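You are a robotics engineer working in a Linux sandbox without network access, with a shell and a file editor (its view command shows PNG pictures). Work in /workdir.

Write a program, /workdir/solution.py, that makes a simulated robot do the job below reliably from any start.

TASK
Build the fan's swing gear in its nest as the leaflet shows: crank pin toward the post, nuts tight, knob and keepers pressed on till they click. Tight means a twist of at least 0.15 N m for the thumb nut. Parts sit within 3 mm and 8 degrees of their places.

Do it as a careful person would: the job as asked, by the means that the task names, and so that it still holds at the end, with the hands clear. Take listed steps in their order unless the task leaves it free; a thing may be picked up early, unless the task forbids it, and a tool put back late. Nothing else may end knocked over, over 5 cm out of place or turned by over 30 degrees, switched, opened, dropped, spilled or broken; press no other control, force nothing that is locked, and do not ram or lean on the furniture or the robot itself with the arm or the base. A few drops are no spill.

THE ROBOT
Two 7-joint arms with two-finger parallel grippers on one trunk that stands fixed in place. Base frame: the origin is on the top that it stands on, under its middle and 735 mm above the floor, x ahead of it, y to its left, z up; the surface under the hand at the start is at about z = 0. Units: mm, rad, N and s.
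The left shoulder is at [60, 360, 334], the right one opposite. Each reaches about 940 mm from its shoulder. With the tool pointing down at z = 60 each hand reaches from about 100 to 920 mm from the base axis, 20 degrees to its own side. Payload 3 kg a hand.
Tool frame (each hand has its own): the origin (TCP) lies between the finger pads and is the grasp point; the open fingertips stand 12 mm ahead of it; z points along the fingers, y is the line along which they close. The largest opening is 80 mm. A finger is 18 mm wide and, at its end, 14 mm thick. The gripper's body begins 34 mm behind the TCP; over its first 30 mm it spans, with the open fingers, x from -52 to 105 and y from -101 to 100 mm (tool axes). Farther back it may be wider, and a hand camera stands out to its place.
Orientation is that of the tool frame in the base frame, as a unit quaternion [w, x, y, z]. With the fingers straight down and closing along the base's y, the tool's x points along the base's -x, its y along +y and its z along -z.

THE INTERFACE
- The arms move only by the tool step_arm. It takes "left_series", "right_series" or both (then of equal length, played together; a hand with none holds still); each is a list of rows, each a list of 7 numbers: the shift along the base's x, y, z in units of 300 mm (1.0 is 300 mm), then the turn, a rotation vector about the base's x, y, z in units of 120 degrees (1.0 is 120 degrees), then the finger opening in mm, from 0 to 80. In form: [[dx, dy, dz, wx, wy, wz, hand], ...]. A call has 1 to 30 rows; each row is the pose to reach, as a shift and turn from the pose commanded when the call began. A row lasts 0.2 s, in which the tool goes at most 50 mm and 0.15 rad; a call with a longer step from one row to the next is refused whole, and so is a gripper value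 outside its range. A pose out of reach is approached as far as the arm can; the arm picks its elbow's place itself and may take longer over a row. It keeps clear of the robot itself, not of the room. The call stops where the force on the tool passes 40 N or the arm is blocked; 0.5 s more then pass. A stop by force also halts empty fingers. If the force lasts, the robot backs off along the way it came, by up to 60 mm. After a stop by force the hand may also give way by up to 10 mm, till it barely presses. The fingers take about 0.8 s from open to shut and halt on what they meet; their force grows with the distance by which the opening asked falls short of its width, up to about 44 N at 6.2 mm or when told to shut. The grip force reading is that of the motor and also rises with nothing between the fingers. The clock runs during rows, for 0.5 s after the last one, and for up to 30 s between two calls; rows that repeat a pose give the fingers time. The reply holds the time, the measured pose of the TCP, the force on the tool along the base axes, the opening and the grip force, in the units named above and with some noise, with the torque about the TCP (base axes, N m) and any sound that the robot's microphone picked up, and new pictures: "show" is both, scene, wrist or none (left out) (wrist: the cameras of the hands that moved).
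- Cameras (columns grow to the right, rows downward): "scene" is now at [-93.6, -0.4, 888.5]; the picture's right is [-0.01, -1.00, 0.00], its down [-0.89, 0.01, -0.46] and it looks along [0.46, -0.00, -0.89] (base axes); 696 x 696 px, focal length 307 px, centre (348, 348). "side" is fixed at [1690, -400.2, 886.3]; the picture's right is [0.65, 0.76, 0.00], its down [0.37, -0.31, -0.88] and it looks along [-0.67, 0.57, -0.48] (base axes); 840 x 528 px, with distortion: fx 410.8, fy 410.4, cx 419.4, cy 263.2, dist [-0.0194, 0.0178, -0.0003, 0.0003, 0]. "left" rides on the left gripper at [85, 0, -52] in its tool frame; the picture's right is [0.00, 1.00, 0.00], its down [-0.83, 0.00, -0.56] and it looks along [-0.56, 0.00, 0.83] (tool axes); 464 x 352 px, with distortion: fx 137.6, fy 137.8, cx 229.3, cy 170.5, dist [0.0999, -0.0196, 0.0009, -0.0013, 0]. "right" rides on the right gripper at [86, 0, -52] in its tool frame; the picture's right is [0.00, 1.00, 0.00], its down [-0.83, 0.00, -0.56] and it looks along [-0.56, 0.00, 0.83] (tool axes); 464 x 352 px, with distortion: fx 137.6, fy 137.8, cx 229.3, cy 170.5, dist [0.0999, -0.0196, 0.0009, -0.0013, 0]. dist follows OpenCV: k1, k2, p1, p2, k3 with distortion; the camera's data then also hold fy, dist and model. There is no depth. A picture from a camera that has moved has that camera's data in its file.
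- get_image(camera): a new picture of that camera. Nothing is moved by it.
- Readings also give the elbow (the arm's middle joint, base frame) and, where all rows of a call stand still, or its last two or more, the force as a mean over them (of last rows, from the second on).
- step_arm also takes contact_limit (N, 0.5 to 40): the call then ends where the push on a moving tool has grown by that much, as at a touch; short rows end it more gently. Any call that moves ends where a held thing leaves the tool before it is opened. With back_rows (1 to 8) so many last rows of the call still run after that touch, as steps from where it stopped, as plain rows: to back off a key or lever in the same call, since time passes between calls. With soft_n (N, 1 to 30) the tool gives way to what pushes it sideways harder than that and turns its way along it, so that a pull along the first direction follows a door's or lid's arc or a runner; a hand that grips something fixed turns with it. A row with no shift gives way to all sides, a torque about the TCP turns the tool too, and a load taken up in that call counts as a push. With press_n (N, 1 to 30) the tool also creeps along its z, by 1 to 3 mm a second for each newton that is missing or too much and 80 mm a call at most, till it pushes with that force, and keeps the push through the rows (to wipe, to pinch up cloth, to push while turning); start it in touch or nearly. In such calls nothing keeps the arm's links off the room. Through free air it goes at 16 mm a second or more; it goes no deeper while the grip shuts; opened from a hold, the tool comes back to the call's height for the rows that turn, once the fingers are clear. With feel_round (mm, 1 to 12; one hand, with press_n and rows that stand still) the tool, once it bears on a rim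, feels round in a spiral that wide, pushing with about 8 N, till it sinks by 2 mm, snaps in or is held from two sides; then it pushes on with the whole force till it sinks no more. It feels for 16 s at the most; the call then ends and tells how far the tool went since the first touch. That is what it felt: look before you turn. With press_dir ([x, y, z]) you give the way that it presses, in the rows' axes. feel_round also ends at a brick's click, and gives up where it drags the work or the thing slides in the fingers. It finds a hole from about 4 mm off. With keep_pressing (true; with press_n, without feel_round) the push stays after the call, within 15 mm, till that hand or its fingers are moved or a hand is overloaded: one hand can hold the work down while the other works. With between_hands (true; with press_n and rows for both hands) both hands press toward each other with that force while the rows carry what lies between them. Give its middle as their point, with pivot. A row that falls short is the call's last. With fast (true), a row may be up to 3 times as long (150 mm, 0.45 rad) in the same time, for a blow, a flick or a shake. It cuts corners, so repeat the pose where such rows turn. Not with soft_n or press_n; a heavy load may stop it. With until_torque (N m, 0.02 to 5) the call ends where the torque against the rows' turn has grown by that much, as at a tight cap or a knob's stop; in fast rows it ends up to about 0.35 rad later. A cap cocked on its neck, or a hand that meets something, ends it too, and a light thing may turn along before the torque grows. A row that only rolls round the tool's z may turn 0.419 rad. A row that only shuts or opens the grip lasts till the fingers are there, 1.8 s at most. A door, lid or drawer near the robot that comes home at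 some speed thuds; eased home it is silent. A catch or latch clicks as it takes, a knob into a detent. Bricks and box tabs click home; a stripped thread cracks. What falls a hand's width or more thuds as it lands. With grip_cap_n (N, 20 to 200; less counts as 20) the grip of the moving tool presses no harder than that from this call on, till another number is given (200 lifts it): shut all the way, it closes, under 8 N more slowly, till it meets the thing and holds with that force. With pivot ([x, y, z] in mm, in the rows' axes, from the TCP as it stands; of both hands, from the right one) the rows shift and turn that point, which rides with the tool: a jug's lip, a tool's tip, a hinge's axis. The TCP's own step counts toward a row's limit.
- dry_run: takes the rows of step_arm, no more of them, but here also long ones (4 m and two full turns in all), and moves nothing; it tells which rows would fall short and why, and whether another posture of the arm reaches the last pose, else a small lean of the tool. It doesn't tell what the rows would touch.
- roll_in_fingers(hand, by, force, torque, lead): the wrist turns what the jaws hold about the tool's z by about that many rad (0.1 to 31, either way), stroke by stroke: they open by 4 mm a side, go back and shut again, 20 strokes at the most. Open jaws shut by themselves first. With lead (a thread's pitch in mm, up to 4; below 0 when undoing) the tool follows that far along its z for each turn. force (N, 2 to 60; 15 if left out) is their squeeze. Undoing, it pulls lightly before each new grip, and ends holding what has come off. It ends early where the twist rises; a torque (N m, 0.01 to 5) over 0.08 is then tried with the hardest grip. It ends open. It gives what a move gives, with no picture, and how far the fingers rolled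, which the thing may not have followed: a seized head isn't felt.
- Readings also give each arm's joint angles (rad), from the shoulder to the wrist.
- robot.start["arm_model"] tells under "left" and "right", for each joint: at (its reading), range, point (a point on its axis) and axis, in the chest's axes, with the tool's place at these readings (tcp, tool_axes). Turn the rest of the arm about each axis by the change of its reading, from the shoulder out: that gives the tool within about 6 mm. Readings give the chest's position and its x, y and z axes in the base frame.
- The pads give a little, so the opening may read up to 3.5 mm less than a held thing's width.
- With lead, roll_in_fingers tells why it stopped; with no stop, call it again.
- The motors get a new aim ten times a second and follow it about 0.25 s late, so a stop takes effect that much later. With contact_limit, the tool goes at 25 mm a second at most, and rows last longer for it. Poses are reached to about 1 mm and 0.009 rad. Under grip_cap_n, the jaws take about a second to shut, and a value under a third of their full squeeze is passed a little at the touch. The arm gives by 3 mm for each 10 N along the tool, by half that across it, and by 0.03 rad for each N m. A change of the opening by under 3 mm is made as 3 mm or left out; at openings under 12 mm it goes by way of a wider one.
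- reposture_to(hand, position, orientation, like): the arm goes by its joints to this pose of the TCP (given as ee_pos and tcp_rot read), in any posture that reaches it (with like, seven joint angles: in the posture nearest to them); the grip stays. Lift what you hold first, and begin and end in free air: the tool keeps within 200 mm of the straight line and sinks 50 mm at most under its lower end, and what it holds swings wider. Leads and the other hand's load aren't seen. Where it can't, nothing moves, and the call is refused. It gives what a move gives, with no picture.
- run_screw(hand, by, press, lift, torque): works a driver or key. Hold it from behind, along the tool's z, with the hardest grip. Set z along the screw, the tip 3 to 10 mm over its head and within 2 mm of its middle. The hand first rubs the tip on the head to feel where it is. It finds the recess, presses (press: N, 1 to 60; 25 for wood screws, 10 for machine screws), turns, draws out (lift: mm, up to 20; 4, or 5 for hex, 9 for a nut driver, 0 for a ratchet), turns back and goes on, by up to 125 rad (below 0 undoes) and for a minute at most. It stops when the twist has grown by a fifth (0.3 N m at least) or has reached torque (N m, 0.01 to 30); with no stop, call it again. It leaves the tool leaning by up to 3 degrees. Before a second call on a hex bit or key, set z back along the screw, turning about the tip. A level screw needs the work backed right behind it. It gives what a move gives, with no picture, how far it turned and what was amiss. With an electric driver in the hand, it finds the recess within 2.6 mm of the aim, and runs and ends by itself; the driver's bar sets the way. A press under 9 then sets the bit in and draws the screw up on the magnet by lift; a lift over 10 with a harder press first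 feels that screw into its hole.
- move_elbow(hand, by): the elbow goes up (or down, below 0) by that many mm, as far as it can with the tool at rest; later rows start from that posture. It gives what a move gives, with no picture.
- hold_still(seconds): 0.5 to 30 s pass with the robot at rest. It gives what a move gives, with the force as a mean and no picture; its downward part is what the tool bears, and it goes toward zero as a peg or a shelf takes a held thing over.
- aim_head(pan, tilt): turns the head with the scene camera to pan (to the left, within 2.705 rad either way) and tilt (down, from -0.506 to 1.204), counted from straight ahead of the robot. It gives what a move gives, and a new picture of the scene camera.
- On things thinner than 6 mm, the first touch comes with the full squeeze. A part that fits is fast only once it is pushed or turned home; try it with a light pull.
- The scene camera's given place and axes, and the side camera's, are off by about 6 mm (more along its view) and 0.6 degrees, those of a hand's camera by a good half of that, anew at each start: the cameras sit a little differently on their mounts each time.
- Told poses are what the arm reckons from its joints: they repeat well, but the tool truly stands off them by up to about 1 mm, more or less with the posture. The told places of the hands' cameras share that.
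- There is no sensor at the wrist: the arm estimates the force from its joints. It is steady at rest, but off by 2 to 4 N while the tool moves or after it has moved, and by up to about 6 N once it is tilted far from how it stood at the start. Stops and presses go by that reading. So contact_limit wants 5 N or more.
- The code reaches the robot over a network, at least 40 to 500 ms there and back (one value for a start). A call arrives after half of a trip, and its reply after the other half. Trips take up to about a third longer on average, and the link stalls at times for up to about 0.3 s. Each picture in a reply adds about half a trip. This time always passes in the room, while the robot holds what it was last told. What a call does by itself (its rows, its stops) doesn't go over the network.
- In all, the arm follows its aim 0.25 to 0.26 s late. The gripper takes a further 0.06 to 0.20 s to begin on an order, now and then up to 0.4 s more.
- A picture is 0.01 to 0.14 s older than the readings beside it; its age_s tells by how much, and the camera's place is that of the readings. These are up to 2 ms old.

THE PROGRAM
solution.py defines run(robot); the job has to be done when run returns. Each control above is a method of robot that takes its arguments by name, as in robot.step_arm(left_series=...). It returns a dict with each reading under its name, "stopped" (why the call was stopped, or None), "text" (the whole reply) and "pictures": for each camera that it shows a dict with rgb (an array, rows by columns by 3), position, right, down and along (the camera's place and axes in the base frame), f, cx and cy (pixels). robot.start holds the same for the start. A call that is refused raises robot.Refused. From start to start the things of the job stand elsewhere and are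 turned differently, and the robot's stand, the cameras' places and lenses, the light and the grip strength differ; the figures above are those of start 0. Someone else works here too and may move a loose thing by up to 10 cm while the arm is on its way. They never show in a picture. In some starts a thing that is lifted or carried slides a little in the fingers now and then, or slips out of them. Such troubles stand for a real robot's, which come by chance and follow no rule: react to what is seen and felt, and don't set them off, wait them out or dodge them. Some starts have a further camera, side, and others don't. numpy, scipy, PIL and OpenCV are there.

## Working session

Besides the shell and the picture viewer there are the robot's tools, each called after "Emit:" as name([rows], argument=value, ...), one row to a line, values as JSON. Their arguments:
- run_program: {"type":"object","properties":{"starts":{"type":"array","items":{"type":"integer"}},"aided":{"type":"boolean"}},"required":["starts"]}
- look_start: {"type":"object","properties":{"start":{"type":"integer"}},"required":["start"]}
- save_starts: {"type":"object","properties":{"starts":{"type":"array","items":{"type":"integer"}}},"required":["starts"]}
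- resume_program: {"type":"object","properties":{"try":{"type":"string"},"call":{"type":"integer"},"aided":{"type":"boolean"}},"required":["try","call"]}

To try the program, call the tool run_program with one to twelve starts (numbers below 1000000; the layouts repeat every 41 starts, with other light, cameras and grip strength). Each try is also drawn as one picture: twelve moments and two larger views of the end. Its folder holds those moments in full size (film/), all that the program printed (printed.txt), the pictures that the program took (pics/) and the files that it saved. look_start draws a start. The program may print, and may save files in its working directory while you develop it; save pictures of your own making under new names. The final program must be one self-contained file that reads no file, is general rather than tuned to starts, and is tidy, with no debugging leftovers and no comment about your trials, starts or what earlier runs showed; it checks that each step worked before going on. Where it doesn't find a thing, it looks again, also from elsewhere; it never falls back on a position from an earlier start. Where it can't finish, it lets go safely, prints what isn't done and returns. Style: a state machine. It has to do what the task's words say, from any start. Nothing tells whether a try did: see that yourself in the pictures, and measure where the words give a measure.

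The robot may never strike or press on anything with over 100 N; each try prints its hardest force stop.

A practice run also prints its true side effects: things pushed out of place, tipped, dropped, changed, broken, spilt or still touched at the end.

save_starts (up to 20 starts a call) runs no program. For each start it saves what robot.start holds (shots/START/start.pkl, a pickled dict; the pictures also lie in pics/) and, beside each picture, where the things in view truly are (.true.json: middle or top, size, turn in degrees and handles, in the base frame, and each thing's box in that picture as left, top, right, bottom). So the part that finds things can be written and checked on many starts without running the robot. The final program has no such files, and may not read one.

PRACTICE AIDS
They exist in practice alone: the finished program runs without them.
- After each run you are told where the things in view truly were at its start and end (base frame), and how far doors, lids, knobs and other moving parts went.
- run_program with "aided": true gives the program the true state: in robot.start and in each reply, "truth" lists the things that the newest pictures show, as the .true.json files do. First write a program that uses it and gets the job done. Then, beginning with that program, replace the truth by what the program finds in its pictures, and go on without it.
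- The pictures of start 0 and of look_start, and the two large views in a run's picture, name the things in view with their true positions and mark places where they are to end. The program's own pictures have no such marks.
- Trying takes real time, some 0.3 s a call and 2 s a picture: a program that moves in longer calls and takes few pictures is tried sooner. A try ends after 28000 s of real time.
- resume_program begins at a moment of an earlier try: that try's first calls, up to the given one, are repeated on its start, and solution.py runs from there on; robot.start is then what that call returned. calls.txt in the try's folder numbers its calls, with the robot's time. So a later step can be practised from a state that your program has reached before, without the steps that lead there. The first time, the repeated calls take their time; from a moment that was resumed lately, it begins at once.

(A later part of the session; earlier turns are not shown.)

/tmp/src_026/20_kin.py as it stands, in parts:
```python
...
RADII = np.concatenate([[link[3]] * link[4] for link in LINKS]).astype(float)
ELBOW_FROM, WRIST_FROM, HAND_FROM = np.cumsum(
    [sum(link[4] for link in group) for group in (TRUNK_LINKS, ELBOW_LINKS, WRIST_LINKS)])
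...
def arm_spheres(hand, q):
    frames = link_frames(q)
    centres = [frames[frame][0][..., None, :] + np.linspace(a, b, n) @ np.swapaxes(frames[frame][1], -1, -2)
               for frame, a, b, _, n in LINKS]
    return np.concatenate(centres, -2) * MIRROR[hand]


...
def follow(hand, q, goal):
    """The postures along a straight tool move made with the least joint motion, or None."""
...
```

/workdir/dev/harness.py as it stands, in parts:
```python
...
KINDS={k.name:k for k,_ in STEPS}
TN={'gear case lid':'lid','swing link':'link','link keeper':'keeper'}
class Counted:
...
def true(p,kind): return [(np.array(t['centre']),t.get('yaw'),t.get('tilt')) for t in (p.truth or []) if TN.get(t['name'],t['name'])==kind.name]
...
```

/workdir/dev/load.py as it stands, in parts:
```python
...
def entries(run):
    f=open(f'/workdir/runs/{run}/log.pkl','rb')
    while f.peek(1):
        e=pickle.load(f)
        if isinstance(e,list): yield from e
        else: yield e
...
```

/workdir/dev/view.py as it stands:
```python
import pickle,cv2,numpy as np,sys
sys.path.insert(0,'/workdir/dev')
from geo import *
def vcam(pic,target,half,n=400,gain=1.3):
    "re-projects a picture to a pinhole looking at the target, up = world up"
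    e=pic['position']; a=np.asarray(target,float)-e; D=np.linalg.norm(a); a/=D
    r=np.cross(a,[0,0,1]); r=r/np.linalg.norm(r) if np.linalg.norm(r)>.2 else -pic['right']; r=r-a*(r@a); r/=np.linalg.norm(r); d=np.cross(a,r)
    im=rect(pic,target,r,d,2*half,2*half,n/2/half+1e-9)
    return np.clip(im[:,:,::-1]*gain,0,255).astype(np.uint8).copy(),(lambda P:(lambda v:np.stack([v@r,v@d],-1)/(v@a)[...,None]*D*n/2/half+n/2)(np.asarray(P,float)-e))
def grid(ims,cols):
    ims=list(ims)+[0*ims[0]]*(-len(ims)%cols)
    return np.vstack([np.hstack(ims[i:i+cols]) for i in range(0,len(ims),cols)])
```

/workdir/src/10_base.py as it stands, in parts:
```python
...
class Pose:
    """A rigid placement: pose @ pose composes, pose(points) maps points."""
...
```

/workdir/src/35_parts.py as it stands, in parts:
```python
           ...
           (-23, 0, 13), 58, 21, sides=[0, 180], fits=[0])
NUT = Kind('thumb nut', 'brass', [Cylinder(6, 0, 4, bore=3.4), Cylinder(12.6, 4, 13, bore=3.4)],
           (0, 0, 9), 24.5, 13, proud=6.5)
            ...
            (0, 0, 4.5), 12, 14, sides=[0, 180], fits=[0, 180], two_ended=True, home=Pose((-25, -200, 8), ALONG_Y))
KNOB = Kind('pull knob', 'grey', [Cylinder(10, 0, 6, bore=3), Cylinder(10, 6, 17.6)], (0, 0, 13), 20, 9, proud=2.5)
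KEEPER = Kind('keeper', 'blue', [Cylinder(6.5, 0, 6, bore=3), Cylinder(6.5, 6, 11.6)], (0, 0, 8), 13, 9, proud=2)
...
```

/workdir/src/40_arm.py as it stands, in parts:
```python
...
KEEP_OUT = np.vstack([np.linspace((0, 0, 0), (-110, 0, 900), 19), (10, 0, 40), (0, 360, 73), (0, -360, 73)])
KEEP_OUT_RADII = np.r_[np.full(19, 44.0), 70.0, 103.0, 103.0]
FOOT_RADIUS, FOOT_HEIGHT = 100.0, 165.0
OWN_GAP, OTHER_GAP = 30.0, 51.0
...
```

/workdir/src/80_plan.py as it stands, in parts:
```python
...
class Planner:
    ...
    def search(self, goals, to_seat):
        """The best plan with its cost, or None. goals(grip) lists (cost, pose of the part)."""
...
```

```bash
cd /workdir && cat src/70_find.py src/75_scout.py; cat solution.py | tail -50
```

```text
# ---------------------------------------------------------------- finding a part and how it lies

Fit = namedtuple('Fit', 'score pose contrast support')
LOOKALIKES = {'grey': ('grey', 'green', 'blue', 'brass', 'any')}


def disc(radius):
    return cv2.getStructuringElement(cv2.MORPH_ELLIPSE, (2 * int(radius) + 1,) * 2)


def spread_directions(step):
    """Rotations that point z all over the sphere, about a step apart."""
    return [rot_z(heading) @ rot_y(tilt) for tilt in np.linspace(0, np.pi, round(np.pi / step) + 1)
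            for heading in np.linspace(0, 2 * np.pi, max(round(2 * np.pi * np.sin(tilt) / step), 1), endpoint=False)]


class Search:
    """The search for one kind of part among all that is known to stand on the table."""

    MARGIN = 120

    def __init__(self, cell, kind):
        self.cell, self.kind = cell, kind
        self.known = cell.things() + cell.scenery()
        self.tint, self.padded_tint = lru_cache(self.tint), lru_cache(self.padded_tint)

    def tint(self, picture):
        """The picture in the part's colour; NaN where something known could look the same."""
        colours = LOOKALIKES.get(self.kind.colour, (self.kind.colour, 'any'))
        unsure = picture.silhouette(*[body for body in self.cell.things() if body.colour in colours], holes=False)
        unsure |= picture.shadow_of([body for body in self.cell.scenery() if body.colour in colours])
        unsure = cv2.dilate(unsure, disc(2)) | ~picture.usable
        if self.kind.colour != 'grey':
            unsure |= picture.rgb[..., 1] > 245
        return np.where(unsure, np.nan, picture.tint(self.kind.colour))

    # -- where

    def patches(self, picture, points, cell_size):
        """For a level grid of points, how much of a patch of the part's colour and size lies there."""
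        pixels = picture.project(points)
        tint = self.tint(picture)[picture.indices(pixels)]
        tint[TABLE.distance(self.cell.board.inv()(points)) > 0] = np.nan
        filled = np.nan_to_num(tint, nan=1.0)
        patches = cv2.morphologyEx(filled, cv2.MORPH_TOPHAT, disc((0.8 * self.kind.girth + 4) / cell_size))
        middle, around = (cv2.GaussianBlur(patches * np.isfinite(tint), (0, 0), share * self.kind.girth / cell_size)
                          for share in (0.3, 1.0))
        return middle - around

    def level_grid(self, middle, size, cell_size):
        grid = lattice(size, size, 0, cell_size)
        return (middle + grid).reshape(round(len(grid) ** 0.5), -1, 3)

    def sightings(self, picture):
        """Places where a picture may show the part, each with a score."""
        eye = picture.camera.p
        points = self.level_grid(eye * (1, 1, 0) + UP * (self.cell.board.p[2] + 5), 280, 2)
        score = self.patches(picture, points, 2) * ramp(np.linalg.norm(points - eye, axis=-1), 520, 200)
        peaks = (score == ndimage.maximum_filter(score, int(self.kind.shape.radius) + 5)) & (score > 0.12)
        return list(zip(score[peaks], points[peaks]))

    def meeting_point(self, pictures, near):
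        """The point near a guess at which all pictures show a patch like the part, and its score."""
        found, size = [], 30 + self.kind.shape.radius
        for height in self.cell.ground(near) + np.arange(5, 75, 7):
            points = self.level_grid(near * (1, 1, 0) + UP * height, size + self.kind.girth, size / 30)
            score = np.min([self.patches(picture, points, size / 30) for picture in pictures], 0)
            score *= ramp(np.linalg.norm((points - near)[..., :2], axis=-1), size + 10, 0) ** 0.5 * (1 - height / 200)
            found.append((score.max(), points.reshape(-1, 3)[score.argmax()]))
            if len(pictures) == 1:
                break
        return max(found, key=lambda pair: pair[0])

    # -- how it lies

    def padded_tint(self, picture):
        return np.pad(np.nan_to_num(self.tint(picture), nan=0.4), self.MARGIN, constant_values=0.4)

    def contrasts(self, picture, part, shifts):
        """For each shift, how much more of the part's colour lies inside its outline than just outside."""
        inside = picture.silhouette(part)
        if not inside.any():
            return np.zeros(len(shifts))
        x, y, w, h = cv2.boundingRect(inside)
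        inside = np.pad(inside[y:y + h, x:x + w], 5)
        ring = cv2.dilate(inside, disc(3 + (w + h > 70))) - inside
        moves = picture.project(part.centre + shifts) - picture.project(part.centre)
        reach = int(min(np.abs(moves).max() + 2, self.MARGIN - 5))
        x, y = x + self.MARGIN - 5 - reach, y + self.MARGIN - 5 - reach
        window = self.padded_tint(picture)[y:y + h + 10 + 2 * reach, x:x + w + 10 + 2 * reach]
        scores = cv2.matchTemplate(window, np.float32(inside / inside.sum() - ring / ring.sum()), cv2.TM_CCORR)
        return ndimage.map_coordinates(scores, (moves + reach).T[::-1], order=1)

    def shifted_best(self, pictures, pose, shifts):
        part = Part(self.kind, pose)
        scores = np.mean([self.contrasts(picture, part, shifts) for picture in pictures], 0)
        sunk = self.cell.ground(part.centre + shifts) - part.points[:, 2].min() - shifts[:, 2]
        scores -= 0.03 * np.maximum(sunk - 2 - BOARD_TOP * self.cell.by_the_edge(part), 0)
        return scores.max(), pose.shifted(shifts[scores.argmax()])

    def climb(self, pictures, pose, turns):
        """Turns and shifts the part for as long as its outline fits better."""
        radius = self.kind.shape.radius
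        best = self.shifted_best(pictures, pose, lattice(6, 6, 6, 1) * (radius + 25) / 50)
        for turn in turns:
            for _ in range(3):
                score, pose = best
                for axis, side in product(pose.R.T[:2 + (self.kind.fits is not None)], SIDES):
                    tried = best[1].turned(rot_vec(axis * side * turn), best[1](self.kind.shape.centre))
                    best = max(best, self.shifted_best(pictures, tried, lattice(3, 3, 3, 1) * (radius + 25) / 60),
                               key=lambda pair: pair[0])
                if best[0] < score + 0.004:
                    break
        return best

    def rough_poses(self, pictures, point):
        """Poses whose outline fits: the best upright one, and the best few that lie otherwise."""
        kind, shape = self.kind, self.kind.shape
        rolls = rad(np.arange(0, 360, 20)) if kind.sides else [0.0]
        shifts = lattice(6, 6, 4, 1) * (shape.radius + 12) / 10
        found = [self.shifted_best(pictures, Pose(point - R @ shape.centre, R), shifts)
                 for R in (tilt @ rot_z(roll) for tilt in spread_directions(rad(45 if kind.sides else 22.5)) for roll in rolls)]
        upright = max(found[:len(rolls)], key=lambda pair: pair[0])[1]
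        starts = []
        for _, pose in sorted(found, key=lambda pair: -pair[0]):
            if len(starts) < 4 and all(abs(pose.axis @ other.axis) < 0.88 for other in starts):
                starts.append(pose)
        poses = [self.climb(pictures, upright, [])[1]] + [self.climb(pictures, pose, rad([12, 6, 3]))[1] for pose in starts]
        flips = [np.eye(3), rot_y(np.pi)] + [rot_z(np.pi), rot_z(np.pi) @ rot_y(np.pi)] * bool(kind.sides)
        return [pose @ Pose().turned(flip, shape.centre) for pose in poses for flip in flips]

    def edge_evidence(self, pictures, pose, shifts):
        scores = [picture.edge_match(Part(self.kind, pose), shifts, self.known) for picture in pictures]
        return np.mean(scores, 0) / len(self.kind.shape.creases[0])

    def polished(self, pictures, pose, tilt=0.08):
        """Fits the edges, starting from a rough pose."""
        kind, nowhere = self.kind, np.zeros((1, 3))
        shifts = lattice(3, 3, 3, 1) * (kind.shape.radius + 40) / 70
        pose = pose.shifted(shifts[self.edge_evidence(pictures, pose, shifts).argmax()])
        turn = 0.08 * (kind.fits is not None or (tilt == 0 and abs(pose.axis[2]) < 0.99))
        pose, support = fit_body(Part(kind, pose), pictures, (1.5, 1.5, 1.5, tilt, tilt, turn), self.known,
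                                 pose.R if tilt else np.eye(3))
        contrast, evidence = self.shifted_best(pictures, pose, nowhere)[0], self.edge_evidence(pictures, pose, nowhere)[0]
        return Fit(contrast + 2 * evidence + self.likelihood(Part(kind, pose), tilt == 0), pose, contrast, support)

    def likelihood(self, part, resting):
        """A part is likely to rest on the ground, and cannot lie in it."""
        if self.cell.by_the_edge(part):
            return 0.12 * resting
        gap = self.cell.height_of(part)
        return 0.3 * resting * ramp(gap, 4.5, 3) - 0.3 * ramp(gap, -1.3, -3)

    def resting_poses(self, fits):
        """The poses to be expected near those that were fitted: level, lying on the ground, or in the part's holder."""
        parts = [Part(self.kind, fit.pose) for fit in fits]
        poses = [part.pose.turned(rot_vec(np.cross(part.pose.axis, UP)), part.centre)
                 for part in parts if angle_between(part.pose.axis, UP) < rad(20)][:1]
        if self.kind is NUT:
            poses += [pose @ NUT.flip.raised(4) for pose in poses]
        for part in parts[:3]:
            pose = part.laid_down()
            if angle_between(pose.axis, part.pose.axis) < rad(12) and pose.axis[2] < 0.95:
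                poses.append(pose)
        if self.kind in CAPS:
            turns = [np.eye(3), rot_y(np.pi), *(rot_z(rad(np.arange(0, 360, 20))) @ ALONG_X)]
            poses += [Pose(parts[0].centre - R @ self.kind.shape.centre, R) for R in turns]
        if self.kind.home is not None:
            holder = Part(self.kind, self.cell.board @ self.kind.home)
            poses += [holder.pose] * bool(holder.distance(parts[0].centre) < 10)
        return [Pose(pose.p, rot_z(pose.yaw)) if pose.axis[2] > 0.9 else pose for pose in poses]

    def with_pin_found(self, pictures, pose):
        """The crank turned about its axis till its pin meets the pictures."""
        pin, shifts = Shape(CRANK.shape.solids[-1]), lattice(0.5, 0.5, 0.5, 0.5)
        poses = [pose @ Pose(R=rot_z(turn)) for turn in rad(np.arange(0, 360, 6))]
        return max(poses, key=lambda turned: sum(
            picture.edge_match(Body(pin, turned), shifts, [Part(CRANK, turned)]) for picture in pictures).max())

    def with_bore_found(self, pictures, pose):
        """A cap turned end for end, if need be, so that its bore lies where the pictures show a dark spot."""
        votes = 0.0
        for picture, (z, side) in product(pictures, ((0, -1), (self.kind.height, 1))):
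            facing = side * pose.axis @ unit(picture.camera.p - pose(z * UP))
            if facing > 0.3:
                middle, rim = (picture.brightness(pose(circle(radius, z * UP)[0])) for radius in (1.2, 5))
                dev('    end', side, round(facing, 2), round(middle / rim, 2))  #DEV
                votes += side * facing * (middle / rim - 0.6)
        return pose if votes >= 0 else pose @ self.kind.flip

    def best_fit(self, pictures, point):
        """How the part most likely lies near a point."""
        fits = sorted((self.polished(pictures, pose) for pose in self.rough_poses(pictures, point)), key=lambda fit: -fit.score)
        fit = max(fits[:1] + [self.polished(pictures, pose, 0) for pose in self.resting_poses(fits)], key=lambda fit: fit.score)
        if self.kind is CRANK:
            fit = self.polished(pictures, self.with_pin_found(pictures, fit.pose), 0.03 * (fit.pose.axis[2] < 0.9999))
        if self.kind in CAPS:
            fit = fit._replace(pose=self.with_bore_found(pictures, fit.pose))
        if self.kind.two_ended and fit.pose.axis[2] < 0:
            fit = fit._replace(pose=fit.pose @ self.kind.flip)
        return fit


# ---------------------------------------------------------------- keeping a map of the loose parts

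# Large parts come first, so that no small one is seen in a corner of them.
SEARCH_ORDER = [LID, CRANK, SHAFT, LINK, SPINDLE, IDLER, WORM_GEAR, NUT, AXLE, KEEPER, KNOB, SPRING]
NEAR_SPOTS = [(70, 330), (70, 120), (70, -180), (70, -380), (-130, -170), (-130, -400)]
FAR_SPOTS = [(0, -560), (-280, -130), (-280, 130), (-130, 100), (-130, 330), (0, 470)]
# Thin, shiny parts show less of their colour.
LEAST_CONTRAST = {SPRING: 0.27, SPINDLE: 0.35, AXLE: 0.35, SHAFT: 0.4}


class Scout:
    """Finds the parts that are not on the map, and checks those that are."""

    def __init__(self, cell):
        self.cell = cell
        self.random = np.random.default_rng(0)

    def missing(self):
        wanted = Counter(kind for kind, _ in STEPS)
        wanted.subtract(part.kind for part in self.cell.loose + self.cell.fitted)
        return [kind for kind in SEARCH_ORDER for _ in range(wanted[kind])]

    def close_up(self, kind, point, earlier, yaw=None):
        """One more picture of a place, with the hand above any part whose place is not known."""
        floor = max([LOOK_HEIGHT] + [BOARD_TOP + 15 + other.height for other in self.missing()])
        distance = max(80, 2.2 * kind.shape.radius + 30)
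        return self.cell.look_at(point, distance, rad(45 if earlier else 10), CLOSE_SIGHT, floor, yaw=yaw, unlike=earlier)

    def near(self, part):
        """Where a part is, as close pictures show it within some mm of its place on the map, and how clearly."""
        pictures, others = [], self.cell.things(part)
        shifts, spread = lattice(3, 3, 8, 1) + 4 * UP, (1, 1, 1, 0.03, 0.03, 0.03 * (part.kind.fits is not None))
        for _ in range(3):
            pictures.append(self.close_up(part.kind, part.centre, pictures))
            if len(pictures) > 1:
                shift = shifts[sum(picture.edge_match(part, shifts, others, 2) for picture in pictures).argmax()]
                fits = [fit_body(Part(part.kind, pose), pictures, spread, others, reaches=(2.5, 2, 1.5, 1.5))
                        for pose in (part.pose, part.pose.shifted(shift))]
                pose, support = fits[int(fits[1][1] > fits[0][1] + 0.03)]
                found = Part(part.kind, pose)
                dev('  near seat', found.centre - part.centre, np.degrees(rot_log(pose.R @ part.pose.R.T)), round(support, 2), 'TRUE', [(t[0] - part.centre, t[1:]) for t in true(pictures[-1], part.kind)])  #DEV
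                if support > 0.3 and found.lies_at(part.pose):
                    break
        return found, support

    def settled(self, part):
        """A part that all but lies on the ground is laid on it. A round one that has fallen has its y made level."""
        if part.pose.axis[2] < 0.95 and angle_between(part.laid_down().axis, part.pose.axis) < rad(6):
            part.pose = part.laid_down()
        if part.kind.fits is None and abs(part.pose.axis[2]) < 0.999:
            part.pose = part.pose @ Pose(R=rot_z(np.arctan2(part.pose.R[2, 1], part.pose.R[2, 0])))
        gap = self.cell.height_of(part)
        if abs(gap) < 2.5:
            part.pose = part.pose.raised(-gap)
        return part

    def inspect(self, kind, point):
        """Looks closely at a place, and maps the part if it is there. Returns whether it is.

        A cap looks much the same from all sides, so it always gets a third look, end on if it lies.
        """
        search, pictures, yaw = Search(self.cell, kind), [], None
        for _ in range(3):
            pictures.append(self.close_up(kind, point, pictures, yaw))
            score, point = search.meeting_point(pictures[-2:], point)
            dev('  inspect', kind.name, point, round(score, 2))  #DEV
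            if score < 0.1:
                return False
            if len(pictures) > 1:
                fit = search.best_fit(pictures, point)
                dev('  fit', kind.name, Part(kind, fit.pose).centre, fit.pose.axis, round(np.degrees(fit.pose.yaw)), np.round(fit[::2] + fit[3:], 2), true(pictures[-1], kind))  #DEV
                if kind in CAPS and len(pictures) < 3:
                    x, y, z = fit.pose.axis * np.copysign(1, fit.pose.axis[0])
                    yaw = np.arctan2(y, x) if abs(z) < 0.7 else None
                elif fit.contrast > LEAST_CONTRAST.get(kind, 0.5) and fit.support > 0.35 and fit.score > 0.75:
                    self.cell.loose.append(self.settled(Part(kind, fit.pose)))
                    return True
        return False

    def follow_up(self, kind, views, rejected):
        """Inspects the likeliest places at which some pictures show a kind of part."""
        search, tries = Search(self.cell, kind), 0
        for score, point in sorted((seen for view in views for seen in search.sightings(view)), key=lambda seen: -seen[0]):
            if tries < 3 and all(np.linalg.norm(point - old) > 30 for old in rejected):
                dev('  sighting', kind.name, point, round(score, 2))  #DEV
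                tries += 1
                try:
                    if self.inspect(kind, point):
                        return
                except NoView:
                    pass
                rejected.append(point)

    def survey(self, around=None):
        """Looks over the table in widening rounds till no part is missing, first round a point if one is given."""
        cell, rejected = self.cell, defaultdict(list)
        rounds = [[cell.board((*spot, 0)) for spot in spots] for spots in (NEAR_SPOTS, FAR_SPOTS, NEAR_SPOTS)]
        if around is not None:
            rounds.insert(0, [vec(*around[:2], cell.board.p[2])])
        for spots in rounds:
            if self.missing():
                views = [cell.look_at(spot + self.random.normal(0, 10, 3) * (1, 1, 0), 150, rad(28)) for spot in spots]
                for kind in self.missing():
                    self.follow_up(kind, views, rejected[kind])
    pickle.dump(CK,open('ck.pkl','wb')); pickle.dump(TRACE,open('trace.pkl','wb'))
def drive(j,state,until=None):
    try:
        while state:
            n=state.__name__; j.cell.tag=f'{j.step} {n}'; CK[CALLS[0],j.step,n]=snapshot(j)
            print(f'[{CALLS[0]}] t={j.cell.reply["time_s"]:.0f} cpu={time.process_time():.0f} pic={len(LOG)} step {j.step} {STEPS[j.step][0].name if j.step<len(STEPS) else ""}: {n}')
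            if until and until(j,n): break
            try: state=state()
            except (Trouble,j.robot.Refused) as t:
                print('  TROUBLE',j.step,t); j.setbacks+=1; state=j.recover
            if state and j.setbacks>DEV_SETBACKS: print('  TROUBLE gave up'); state=j.give_up()
    finally: dump(j)
def extra(r):
    keys=('time_s','left_','right_','chest','head','truth','picture')
    return [l for l in r['text'].split('\n') if not l.startswith(keys)]
def true(p,kind): return [(np.array(t['centre']),t.get('yaw'),t.get('tilt')) for t in (p.truth or []) if TN.get(t['name'],t['name'])==kind.name]
def dt(t): return f'{t.p} yaw {np.degrees(tool_yaw(t)):.0f} lean {np.degrees(np.arcsin(t.R[2,0])):.0f}'
def dev(*a): print(*[re.sub(r'np\.float\d\d|array','',str(x)) for x in a],flush=True)
def practise(start):
    import sys,traceback
    out=sys.stdout; sys.stdout=open('dev.txt','w'); j,state,*until=start()
    try: drive(j,state,*until)
    except Exception: traceback.print_exc(file=sys.stdout); traceback.print_exc(limit=-2,file=out)
    finally: sys.stdout.close(); sys.stdout=out
    print('step',j.step,'t',round(j.cell.reply['time_s']),'cpu',round(time.process_time()),[l[10:60] for l in open('dev.txt').read().split('\n') if 'TROUBLE' in l or 'in its seat' in l][:8])
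def run(robot):
    j=Job(Counted(robot)); c=j.cell; c.board=c.case.pose=Pose((360,50,12)); out=[]; t0=time.time()
    for hand in ('right','left'):
      a=c.arms[hand]; a.set_opening(34)
      for bearing in rad([-15,30]):
        d=vec(np.cos(bearing),np.sin(bearing),0); at=lambda r,z: vec(60,-360,z)+r*d
        for yaw in rad([0,25,50,80,130,155,180,-155,-130,-80,-50,-25]):
          for lean in rad([-30,-12,10,30,45,58]):
            best=None
            for r in range(190,90,-4):
                tool=tool_pose(at(r,25),yaw+bearing,lean); q=postures(hand,tool,0.08); q=q[(joint_margin(q)>0.04)&(q[:,3]>0.65)&(np.abs(q[:,2])<1.7)]
                if len(q) and a.room_alone(q).max()>-3: best=r
            if best is None or best>165: continue
            f=a.posture_for(tool_pose(at(best+14,25),yaw+bearing,lean),125)
            if not f: continue
            try: c.travel(hand,f[1])
            except (Trouble,robot.Refused) as e: continue
            rows=[]; goals=[]
            for r,z in [(best+14,70),(best+14,25)]+[(best+14-2*i,25) for i in range(1,15)]:
                g=tool_pose(at(r,z),yaw+bearing,lean); goals.append((g.p,g.R))
                rows.append([*((g.p-a.aim.p)/300).tolist(),*(rot_log(g.R@a.aim.R.T)/rad(120)).tolist(),34.0])
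            try: rep=robot.dry_run(**{hand+'_series':rows})
            except robot.Refused as e: continue
            out.append(dict(hand=hand,bearing=bearing,yaw=yaw,lean=lean,best=best,q=a.q,goals=goals,text=rep['text']))
    pickle.dump(out,open('probe.pkl','wb')); print(len(out)); print(out[3]['text'][:900])
```

```bash
cd /workdir && cat > /tmp/pb.py <<'E'
exec(open('/workdir/dev/load.py').read())
P=pickle.load(open('runs/030_start0/probe.pkl','rb'))
print(len(P), type(P[0]), P[0].keys() if isinstance(P[0],dict) else len(P[0]))
for e in P[:3]:
    print({k:v for k,v in e.items() if k not in('goals',)})
E
python3 /tmp/pb.py
```

```text
23 <class 'dict'> dict_keys(['hand', 'bearing', 'yaw', 'lean', 'best', 'q', 'goals', 'text'])
{'hand': 'right', 'bearing': np.float64(-0.2617993877991494), 'yaw': np.float64(0.0), 'lean': np.float64(0.7853981633974483), 'best': 138, 'q': array([-0.35, -0.31,  0.09,  2.96,  0.03,  1.27, -0.02]), 'text': "right hand would fall short: row 13, 14, 15, 16 (row 13: the arm would meet the robot's body; short by 3.0 mm and 0.0 rad; no clear posture reaches the last pose from here; it does with the tool turned by [-0.07, 0.209, 0.14] rad about the base axes)"}
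{'hand': 'right', 'bearing': np.float64(-0.2617993877991494), 'yaw': np.float64(0.4363323129985824), 'lean': np.float64(0.7853981633974483), 'best': 138, 'q': array([-0.16, -0.33,  0.11,  2.98, -0.14,  1.25, -0.15]), 'text': "right hand would fall short: row 13, 14, 15, 16 (row 13: the arm would meet the robot's body; short by 5.0 mm and 0.0 rad; no clear posture reaches the last pose from here; it does with the tool turned by [-0.157, 0.157, 0.14] rad about the base axes)"}
{'hand': 'right', 'bearing': np.float64(-0.2617993877991494), 'yaw': np.float64(0.8726646259971648), 'lean': np.float64(0.7853981633974483), 'best': 134, 'q': array([ 0.11, -0.3 , -0.02,  2.96, -0.4 ,  1.22, -0.24]), 'text': "right hand would fall short: row 9, 10, 11, 12, 13, 14, 15, 16 (row 9: the arm would meet the robot's body; short by 4.0 mm and 0.0 rad; no clear posture reaches the last pose from here)"}
```

```bash
cd /workdir && cat /tmp/room.py; cat > /tmp/pb.py <<'E'
exec(open('/workdir/dev/load.py').read())
P=pickle.load(open('runs/030_start0/probe.pkl','rb'))
def gaps(hand,q):
    s=arm_spheres(hand,q); far,fr=s[WRIST_FROM:],RADII[WRIST_FROM:]
    ff=np.hypot(far[...,0]-60,np.abs(far[...,1])-360)-FOOT_RADIUS
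    foot=np.hypot(np.maximum(ff,0),np.maximum(far[...,2]-FOOT_HEIGHT,0))-fr
    d=np.linalg.norm(s[:ELBOW_FROM,None]-far[None],axis=-1)-RADII[:ELBOW_FROM,None]-fr
    i,k=np.unravel_index(d.argmin(),d.shape)
    ko=np.linalg.norm(far[:,None]-KEEP_OUT[None],axis=-1)-fr[:,None]-KEEP_OUT_RADII
    return f'foot {foot.min():.1f} s{foot.argmin()+WRIST_FROM} at z{far[foot.argmin(),2]:.0f} own {d.min()-OWN_GAP:.1f} ({i},{k+WRIST_FROM}) keep {ko.min():.1f}'
for e in P:
    m=re.search(r'\(row (\d+): ([^;]*); short by ([\d.]+)',e['text'])
    h=e['hand']; q=e['q']
    s=f"{h} b{np.degrees(e['bearing']):.0f} yaw{np.degrees(e['yaw']):.0f} lean{np.degrees(e['lean']):.0f} best {e['best']} "
    if not m: print(s,e['text'][:80]); continue
    n=int(m[1]); qs=[]
    for p,R in e['goals'][:n]:
        f=follow(h,q,Pose(p,R))
        if f is None: break
        q=f[-1]; qs.append(q)
    r=np.hypot(e['goals'][n-1][0][0]-60,e['goals'][n-1][0][1]+360)
    print(s,'row',n,'r',round(r),m[2][-20:],m[3],'|',gaps(h,qs[-1]),'q4',round(qs[-1][3],2))
print(WRIST_FROM,HAND_FROM,RADII[WRIST_FROM:])
E
python3 /tmp/pb.py
```

```text
def parts(a,q,other_q=None):
    q=np.atleast_2d(q); self=a
    other_q=WITHDRAWN if other_q is None else other_q
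    spheres = arm_spheres(self.hand, q)
    far, far_radii = spheres[:, WRIST_FROM:], RADII[WRIST_FROM:]
    moving, radii = spheres[:, ELBOW_FROM - 8:], RADII[ELBOW_FROM - 8:]
    other = arm_spheres(OTHER[self.hand], other_q)
    from_foot = np.hypot(far[..., 0] - SHOULDER[0], np.abs(far[..., 1]) + SHOULDER[1]) - FOOT_RADIUS
    foot = np.hypot(np.maximum(from_foot, 0), np.maximum(far[..., 2] - FOOT_HEIGHT, 0)) - far_radii
    gaps = [sphere_gap(spheres[:, :ELBOW_FROM], RADII[:ELBOW_FROM], far, far_radii) - OWN_GAP,
                sphere_gap(moving, radii, other, RADII) - OTHER_GAP,
                sphere_gap(moving, radii, KEEP_OUT, KEEP_OUT_RADII), foot.min(1),
                (self.cell.surroundings(moving) - radii - ROOM_GAPS[ELBOW_FROM - 8:]).min(1),
                (spheres[:, ELBOW_FROM:HAND_FROM, 2] - RADII[ELBOW_FROM:HAND_FROM]).min(1) - 60]
    return np.array(gaps).T
right b-15 yaw0 lean45 best 138  row 13 r 130 eet the robot's body 3.0 | foot -9.4 s40 at z129 own 1.3 (3,40) keep 54.6 q4 2.96
right b-15 yaw25 lean45 best 138  row 13 r 130 eet the robot's body 5.0 | foot -8.7 s40 at z129 own 1.9 (3,40) keep 55.0 q4 2.97
right b-15 yaw50 lean45 best 134  row 9 r 134 eet the robot's body 4.0 | foot -3.0 s40 at z129 own 7.7 (3,40) keep 51.3 q4 3.0
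right b-15 yaw-25 lean45 best 138  row 12 r 132 eet the robot's body 3.0 | foot -6.7 s40 at z129 own 3.9 (3,40) keep 57.4 q4 2.97
right b30 yaw0 lean45 best 138  row 11 r 134 eet the robot's body 4.0 | foot -5.4 s40 at z129 own 5.3 (3,40) keep 54.5 q4 2.95
right b30 yaw25 lean45 best 138  row 10 r 136 eet the robot's body 3.0 | foot -2.7 s40 at z129 own 7.9 (3,40) keep 57.4 q4 2.96
right b30 yaw50 lean45 best 134  row 9 r 134 eet the robot's body 5.0 | foot -3.0 s40 at z129 own 7.7 (3,40) keep 27.1 q4 3.0
right b30 yaw-50 lean45 best 134  row 11 r 130 eet the robot's body 4.0 | foot -7.0 s40 at z129 own 3.7 (3,40) keep 50.8 q4 3.0
right b30 yaw-25 lean45 best 138  row 10 r 136 eet the robot's body 4.0 | foot -2.7 s40 at z129 own 7.9 (3,40) keep 56.5 q4 2.96
left b-15 yaw50 lean30 best 162  row 16 r 148 eet the robot's body 4.0 | foot -3.7 s40 at z124 own 209.6 (14,21) keep 51.7 q4 1.26
left b-15 yaw50 lean45 best 146  row 14 r 136 eet the robot's body 3.0 | foot -1.1 s34 at z69 own 223.7 (14,21) keep 53.0 q4 1.27
left b-15 yaw-155 lean-30 best 138  row 16 r 124 eet the robot's body 4.0 | foot -4.5 s42 at z82 own 203.5 (14,21) keep 51.9 q4 1.03
left b-15 yaw-130 lean-30 best 162  row 16 r 148 eet the robot's body 3.0 | foot -3.6 s39 at z79 own 213.2 (14,21) keep 51.7 q4 1.25
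left b30 yaw0 lean45 best 150  every row is in reach
left b30 yaw25 lean45 best 150  row 16 r 136 eet the robot's body 4.0 | foot -2.7 s40 at z129 own 227.8 (14,21) keep 57.4 q4 1.85
left b30 yaw50 lean45 best 146  row 14 r 136 eet the robot's body 4.0 | foot -1.1 s34 at z69 own 221.0 (14,21) keep 29.0 q4 1.79
left b30 yaw130 lean-30 best 162  every row is in reach
left b30 yaw155 lean-30 best 138  row 14 r 128 eet the robot's body 4.0 | foot -0.5 s42 at z82 own 216.0 (14,21) keep 52.1 q4 1.58
left b30 yaw180 lean-30 best 138  row 16 r 124 eet the robot's body 4.0 | foot -2.9 s42 at z82 own 221.3 (14,21) keep 48.6 q4 1.75
left b30 yaw-130 lean-30 best 162  row 16 r 148 eet the robot's body 4.0 | foot -3.6 s39 at z79 own 179.2 (14,21) keep 30.0 q4 2.03
left b30 yaw-50 lean30 best 162  every row is in reach
left b30 yaw-50 lean45 best 146  every row is in reach
left b30 yaw-25 lean45 best 150  row 16 r 136 eet the robot's body 4.0 | foot -2.7 s40 at z129 own 222.2 (14,21) keep 56.5 q4 1.48
21 34 [32. 32. 32. 32. 32. 32. 48. 48. 48. 44. 44. 44. 44. 36. 36. 36. 36. 36. 36. 33. 46. 46. 12. 12. 12. 12.]
```

```bash
cd /workdir && cat > /tmp/w.py <<'E'
exec(open('/workdir/dev/load.py').read())
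for run,name in (('029_start41','pull knob'),('029_start13','link keeper'),('029_start17','thumb nut')):
    seen=[]
    for e in entries(run):
        for t in e['truth'] or []:
            if t['name']==name:
                k=tuple(np.round(t['centre']))
                if not any(np.linalg.norm(np.subtract(k,s))<3 for s in seen):
                    seen.append(k); print(run,e['call'],e['tag'],round(e['t']),t['centre'],t.get('tilt'))
E
python3 /tmp/w.py; ls shots | tr '\n' ' '; cat > /tmp/w2.py <<'E'
import json,glob,numpy as np
for s in range(20):
    d={}
    for f in glob.glob(f'/workdir/shots/{s}/**/*.true.json',recursive=True):
        J=json.load(open(f)); J=J['things'] if isinstance(J,dict) and 'things' in J else J
        for t in J:
            c=t.get('centre') or t.get('middle') or t.get('top')
            if c and any(k in t['name'] for k in('nut','knob','keeper','spring','gear','lid')): d[t['name'],round(c[0]/5),round(c[1]/5)]=np.round(c).astype(int).tolist()
    print(s,[(k[0].split()[-1],*v) for k,v in d.items() if v[1]<-280 or v[0]<215 or 'case' in k[0] and 'lid' not in k[0]])
E
python3 /tmp/w2.py
```

```text
029_start41 3 0 find_case 5 [204.0, -385.0, 9.0] 0
029_start13 3 0 find_case 5 [390.0, -377.0, 6.0] 0
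029_start13 11 0 calibrate 21 [387.0, -304.0, 18.0] 0
029_start13 554 12 align 1448 [359.0, 19.0, 93.0] 0
029_start13 556 12 align 1449 [360.0, 19.0, 88.0] 1
029_start13 565 12 verify 1466 [360.0, 19.0, 75.0] 0
029_start17 3 0 find_case 6 [293.0, -313.0, 19.0] 0
029_start17 3 0 find_case 6 [189.0, -394.0, 9.0] 29
029_start17 363 8 align 893 [400.0, -50.0, 88.0] 0
029_start17 393 8 verify 1105 [401.0, -50.0, 66.0] 0
029_start17 416 9 survey 1160 [175.0, -394.0, 7.0] 180
0 1 10 11 12 13 14 15 16 17 18 19 2 3 4 5 6 7 8 9 0 [('nut', 140, -249, 7), ('knob', 204, -385, 9), ('keeper', 331, -378, 6), ('case', 360, 32, 45)]
1 [('knob', 189, -345, 9), ('keeper', 363, -436, 18), ('keeper', 416, -363, 18), ('case', 360, -68, 45)]
2 [('nut', 134, -216, 7), ('knob', 249, -337, 21), ('keeper', 413, -361, 18), ('keeper', 440, -315, 18), ('case', 360, 32, 45)]
3 [('nut', 212, -133, 19), ('nut', 192, -261, 11), ('knob', 241, -353, 21), ('keeper', 415, -362, 18), ('keeper', 423, -331, 18), ('case', 360, 32, 45)]
4 [('lid', 359, -300, 23), ('nut', 59, -223, 7), ('knob', 206, -209, 21), ('case', 310, 82, 45)]
5 [('nut', 153, -77, 7), ('knob', 164, -237, 9), ('keeper', 404, -368, 18), ('keeper', 376, -291, 18)]
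6 [('spring', 132, -101, 5), ('lid', 320, -340, 19), ('nut', 155, -148, 19), ('nut', -3, -190, 7), ('knob', 180, -247, 21)]
7 [('nut', 214, -189, 19), ('nut', 276, -361, 19), ('knob', 176, -283, 9), ('keeper', 420, -307, 18), ('keeper', 343, -363, 18), ('case', 360, 32, 45)]
8 [('nut', 209, -355, 19), ('knob', 251, -337, 21)]
9 [('nut', 140, -106, 9), ('nut', 231, -384, 12), ('knob', 190, -333, 21), ('keeper', 312, -326, 18), ('keeper', 312, -281, 18), ('case', 310, 32, 45)]
10 [('lid', 481, -306, 23), ('nut', 253, -401, 19), ('knob', 185, -400, 9), ('keeper', 405, -466, 6), ('keeper', 374, -375, 18), ('case', 360, -18, 45)]
11 [('lid', 431, -426, 23), ('nut', 279, -406, 19), ('knob', 203, -323, 21), ('keeper', 471, -333, 18), ('keeper', 415, -295, 18), ('case', 360, -68, 45)]
12 [('nut', 213, -278, 19), ('nut', 276, -343, 19), ('knob', 269, -493, 9), ('keeper', 429, -393, 18), ('case', 360, -68, 45)]
13 [('nut', 202, -147, 19), ('nut', 176, -231, 7), ('knob', 225, -293, 21), ('keeper', 390, -377, 6)]
14 [('nut', 255, -297, 19), ('knob', 175, -249, 9), ('case', 360, 82, 45)]
15 [('spring', 244, -303, 17), ('lid', 471, -379, 23), ('nut', 178, -288, 12), ('nut', 240, -518, 19), ('knob', 212, -471, 21), ('keeper', 367, -526, 8), ('keeper', 367, -411, 18), ('case', 360, -118, 45)]
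16 [('nut', 213, -174, 19), ('nut', 243, -364, 19), ('keeper', 349, -421, 6), ('keeper', 447, -422, 6), ('case', 360, 32, 45)]
17 [('lid', 446, -390, 23), ('nut', 293, -313, 19), ('knob', 261, -368, 21), ('keeper', 335, -405, 18), ('case', 360, -68, 45)]
18 [('nut', 12, -233, 7), ('knob', 219, -348, 9)]
19 [('keeper', 410, -312, 18), ('keeper', 449, -317, 18), ('case', 360, 32, 45)]
```

```bash
cd /workdir && grep -h "  plan" runs/029_start*/dev.txt runs/028_start*/dev.txt | awk '{print $2,$3}' | sort -n | awk '{printf "%s%s ", $1, ($2=="True"?"":"b")}' | tr ' ' '\n' | tail -70 | tr '\n' ' '; echo; cat src/50_vision.py | sed -n 1,60p; cat /tmp/k2.py; cat dev/stub.py
```

```text
2.72 2.97 3.09 3.29 3.41 3.45 3.54 3.54 3.68 3.82b 3.84 3.95 4.02 4.02 4.02 4.02 4.02 4.02 4.02 4.02 4.02 4.02 4.02 4.02 4.02 4.27 4.33 4.47 4.59 4.65 4.77 5.09 5.37 5.4 5.43 5.62 5.64 6.31b 6.53b 6.57b 6.61b 6.77 7.84b 8.5 8.64 9.34 9.38b 9.69 9.89 9.97b 10.13 10.41b 10.9b 11.3b 11.92 11.99 13.73b 13.88 14.03b 15.87 17.47b 17.88 19.86 20.12b 20.51b 21.86 23.88 25.88 26.13b 26.68b 


# ---------------------------------------------------------------- pictures

def nudge(x):
    """A small change of pose from a shift in mm and a turn in rad."""
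    return Pose(x[:3], rot_vec(x[3:6]))


def camera_pose(data):
    axes = np.stack([data['right'], data['down'], data['along']], 1)
    return Pose(data['position'], Rotation.from_matrix(axes).as_matrix())


def ramp(x, low, high):
    return np.clip((x - low) / (high - low), 0, 1)


# How much a pixel has of a colour, from its log(red / green) and log(blue / green) less those of the board.
TINTS = {'grey': lambda r, b: ramp(0.35 * b - r, 0, 0.2) * ramp(0.35 * b - r, 0.5, 0.36),
         'red': lambda r, b: ramp(r + 0.25 * b, 0.25, 0.55),
         'green': lambda r, b: ramp(-r, 0.2, 0.5) * ramp(b, 0.35, 0.15),
         'blue': lambda r, b: ramp(b, 0.35, 0.6),
         'brass': lambda r, b: ramp(-b, 0.15, 0.55) * ramp(r, -0.25, -0.05)}


class Lens:
    """A hand camera: where it is told to sit on the tool, and the correction found for that."""

    def __init__(self, data, tool):
        self.on_tool = tool.inv() @ camera_pose(data)
        self.correction = Pose()
        self.board_chroma = np.zeros(2)


class Picture:
    """A hand camera's picture, with the tool pose and the opening at which it was taken."""

    def __init__(self, data, lens, opening):
        self.data, self.lens, self.opening = data, lens, opening
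        self.rgb = np.asarray(data['rgb'], np.float32)
        self.told = camera_pose(data)
        self.tool = self.told @ lens.on_tool.inv()

    @property
    def camera(self):
        return self.told @ self.lens.correction

    def pixels(self, seen):
        """Pixels of points in the camera's frame."""
        data = self.data
        depth = np.maximum(seen[..., 2], 1e-3)
        x, y = np.clip(seen[..., 0] / depth, -2, 2), np.clip(seen[..., 1] / depth, -2, 2)
        k1, k2, p1, p2, k3 = data.get('dist', np.zeros(5))
        r2 = np.minimum(x * x + y * y, 4.5)
        radial = 1 + r2 * (k1 + r2 * (k2 + r2 * k3))
        u = x * radial + 2 * p1 * x * y + p2 * (r2 + 2 * x * x)
        v = y * radial + p1 * (r2 + 2 * y * y) + 2 * p2 * x * y
        return np.stack([data['cx'] + data['f'] * u, data['cy'] + data.get('fy', data['f']) * v], -1)

exec(open('/workdir/dev/load.py').read()); exec(open('/tmp/room.py').read())
j=ck('029_start41',552,'choose'); c=j.cell
part=[p for p in c.loose if p.kind is KNOB][0]
pl=Planner(c,part,c.case.pose@STEPS[11][1],[])
print(part.centre)
res=[]
for h in HANDS:
  for g in pl.grips:
    t=part.pose@g.pose
    if attitude(h,t)<9:
        f=pl.picking(h,g)
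        if f:
            q=f[1][1]; p=follow(h,q,t.raised(30)); p=follow(h,p[-1],t)
            res.append((round(f[0]+attitude(h,t),2),h,dt(t),parts(c.arms[h],p[-1])[0,:4]))
for r in sorted(res,key=lambda r:r[0])[:25]: print(*r)
# a kinematic stand-in for the robot, to shake out coding errors from a checkpoint
exec(open('/workdir/dev/load.py').read())
import os; os.makedirs('/tmp/stub',exist_ok=True); os.chdir('/tmp/stub'); open('log.pkl','wb').close()
class Stub:
    class Refused(Exception): pass
    start=None
    def __init__(s,j,run,width=23.8,heard=None):
        s.r=dict(j.cell.reply); s.j=j; s.width=width; s.heard=heard
        s.pic={e['hand']:e for e in entries(run)}
    def put(s,h,q,w=None):
        p,R=forward(h,q); x,y,z,ww=Rotation.from_matrix(R).as_quat()
        s.r={**s.r,h+'_ee_pos':p.tolist(),h+'_tcp_rot':[ww,x,y,z],h+'_joint angles':list(q),'stopped':None,'text':'','heard':None,'time_s':s.r['time_s']+2}
        if w is not None: s.r[h+'_grip_width']=w or s.width; s.r[h+'_moment']=[0,0,0.0 if w else np.random.uniform(0,0.22)]
        return s.r
    def step_arm(s,**k):
        h='left' if 'left_series' in k else 'right'; rows=k[h+'_series']; assert 1<=len(rows)<=30
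        d=np.diff(np.vstack([np.zeros(7),rows]),axis=0); assert np.linalg.norm(d[:,:3],axis=1).max()*300<50 and np.linalg.norm(d[:,3:6],axis=1).max()*2.094<0.15
        q=vec(*s.r[h+'_joint angles']); p,R=forward(h,q); r=vec(*rows[-1])
        path=follow(h,q,Pose(p+300*r[:3],rot_vec(r[3:6]*rad(120))@R))
        out=s.put(h,path[-1],r[6])
        if k.get('press_n')==s.heard: out['heard']='snap'
        return out
    def reposture_to(s,hand,like,**k): return s.put(hand,vec(*like))
    def roll_in_fingers(s,hand,by,**k): return {**s.put(hand,vec(*s.r[hand+'_joint angles']),32),'fingers rolled':min(by,20),'stopped':'twist' if by<20 else None}
    def get_image(s,camera):
        d=dict(s.pic[camera]['data']); d['rgb']=cv2.imdecode(d['rgb'],1)
        c=Pose(*forward(camera,vec(*s.r[camera+'_joint angles'])))@s.j.cell.lenses[camera].on_tool
        d.update(position=c.p,right=c.R[:,0],down=c.R[:,1],along=c.R[:,2]); return {'pictures':{camera:d}}
def trial(run,call,state,n,first=None,prep=None,**k):
    j=ck(run,call,state); r=Stub(j,run,**k); j.robot=j.cell.robot=r
    for a in j.cell.arms.values(): a.robot=r
    vars(j).setdefault('tight',False); vars(j).setdefault('proud',0); vars(j.cell).setdefault('clicked',getattr(j.cell,'clicks',0))
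    if prep: prep(j)
    left=[n]
    def until(j,name): left[0]-=1; return left[0]<0
    drive(j,getattr(j,first or state),until); return j
```

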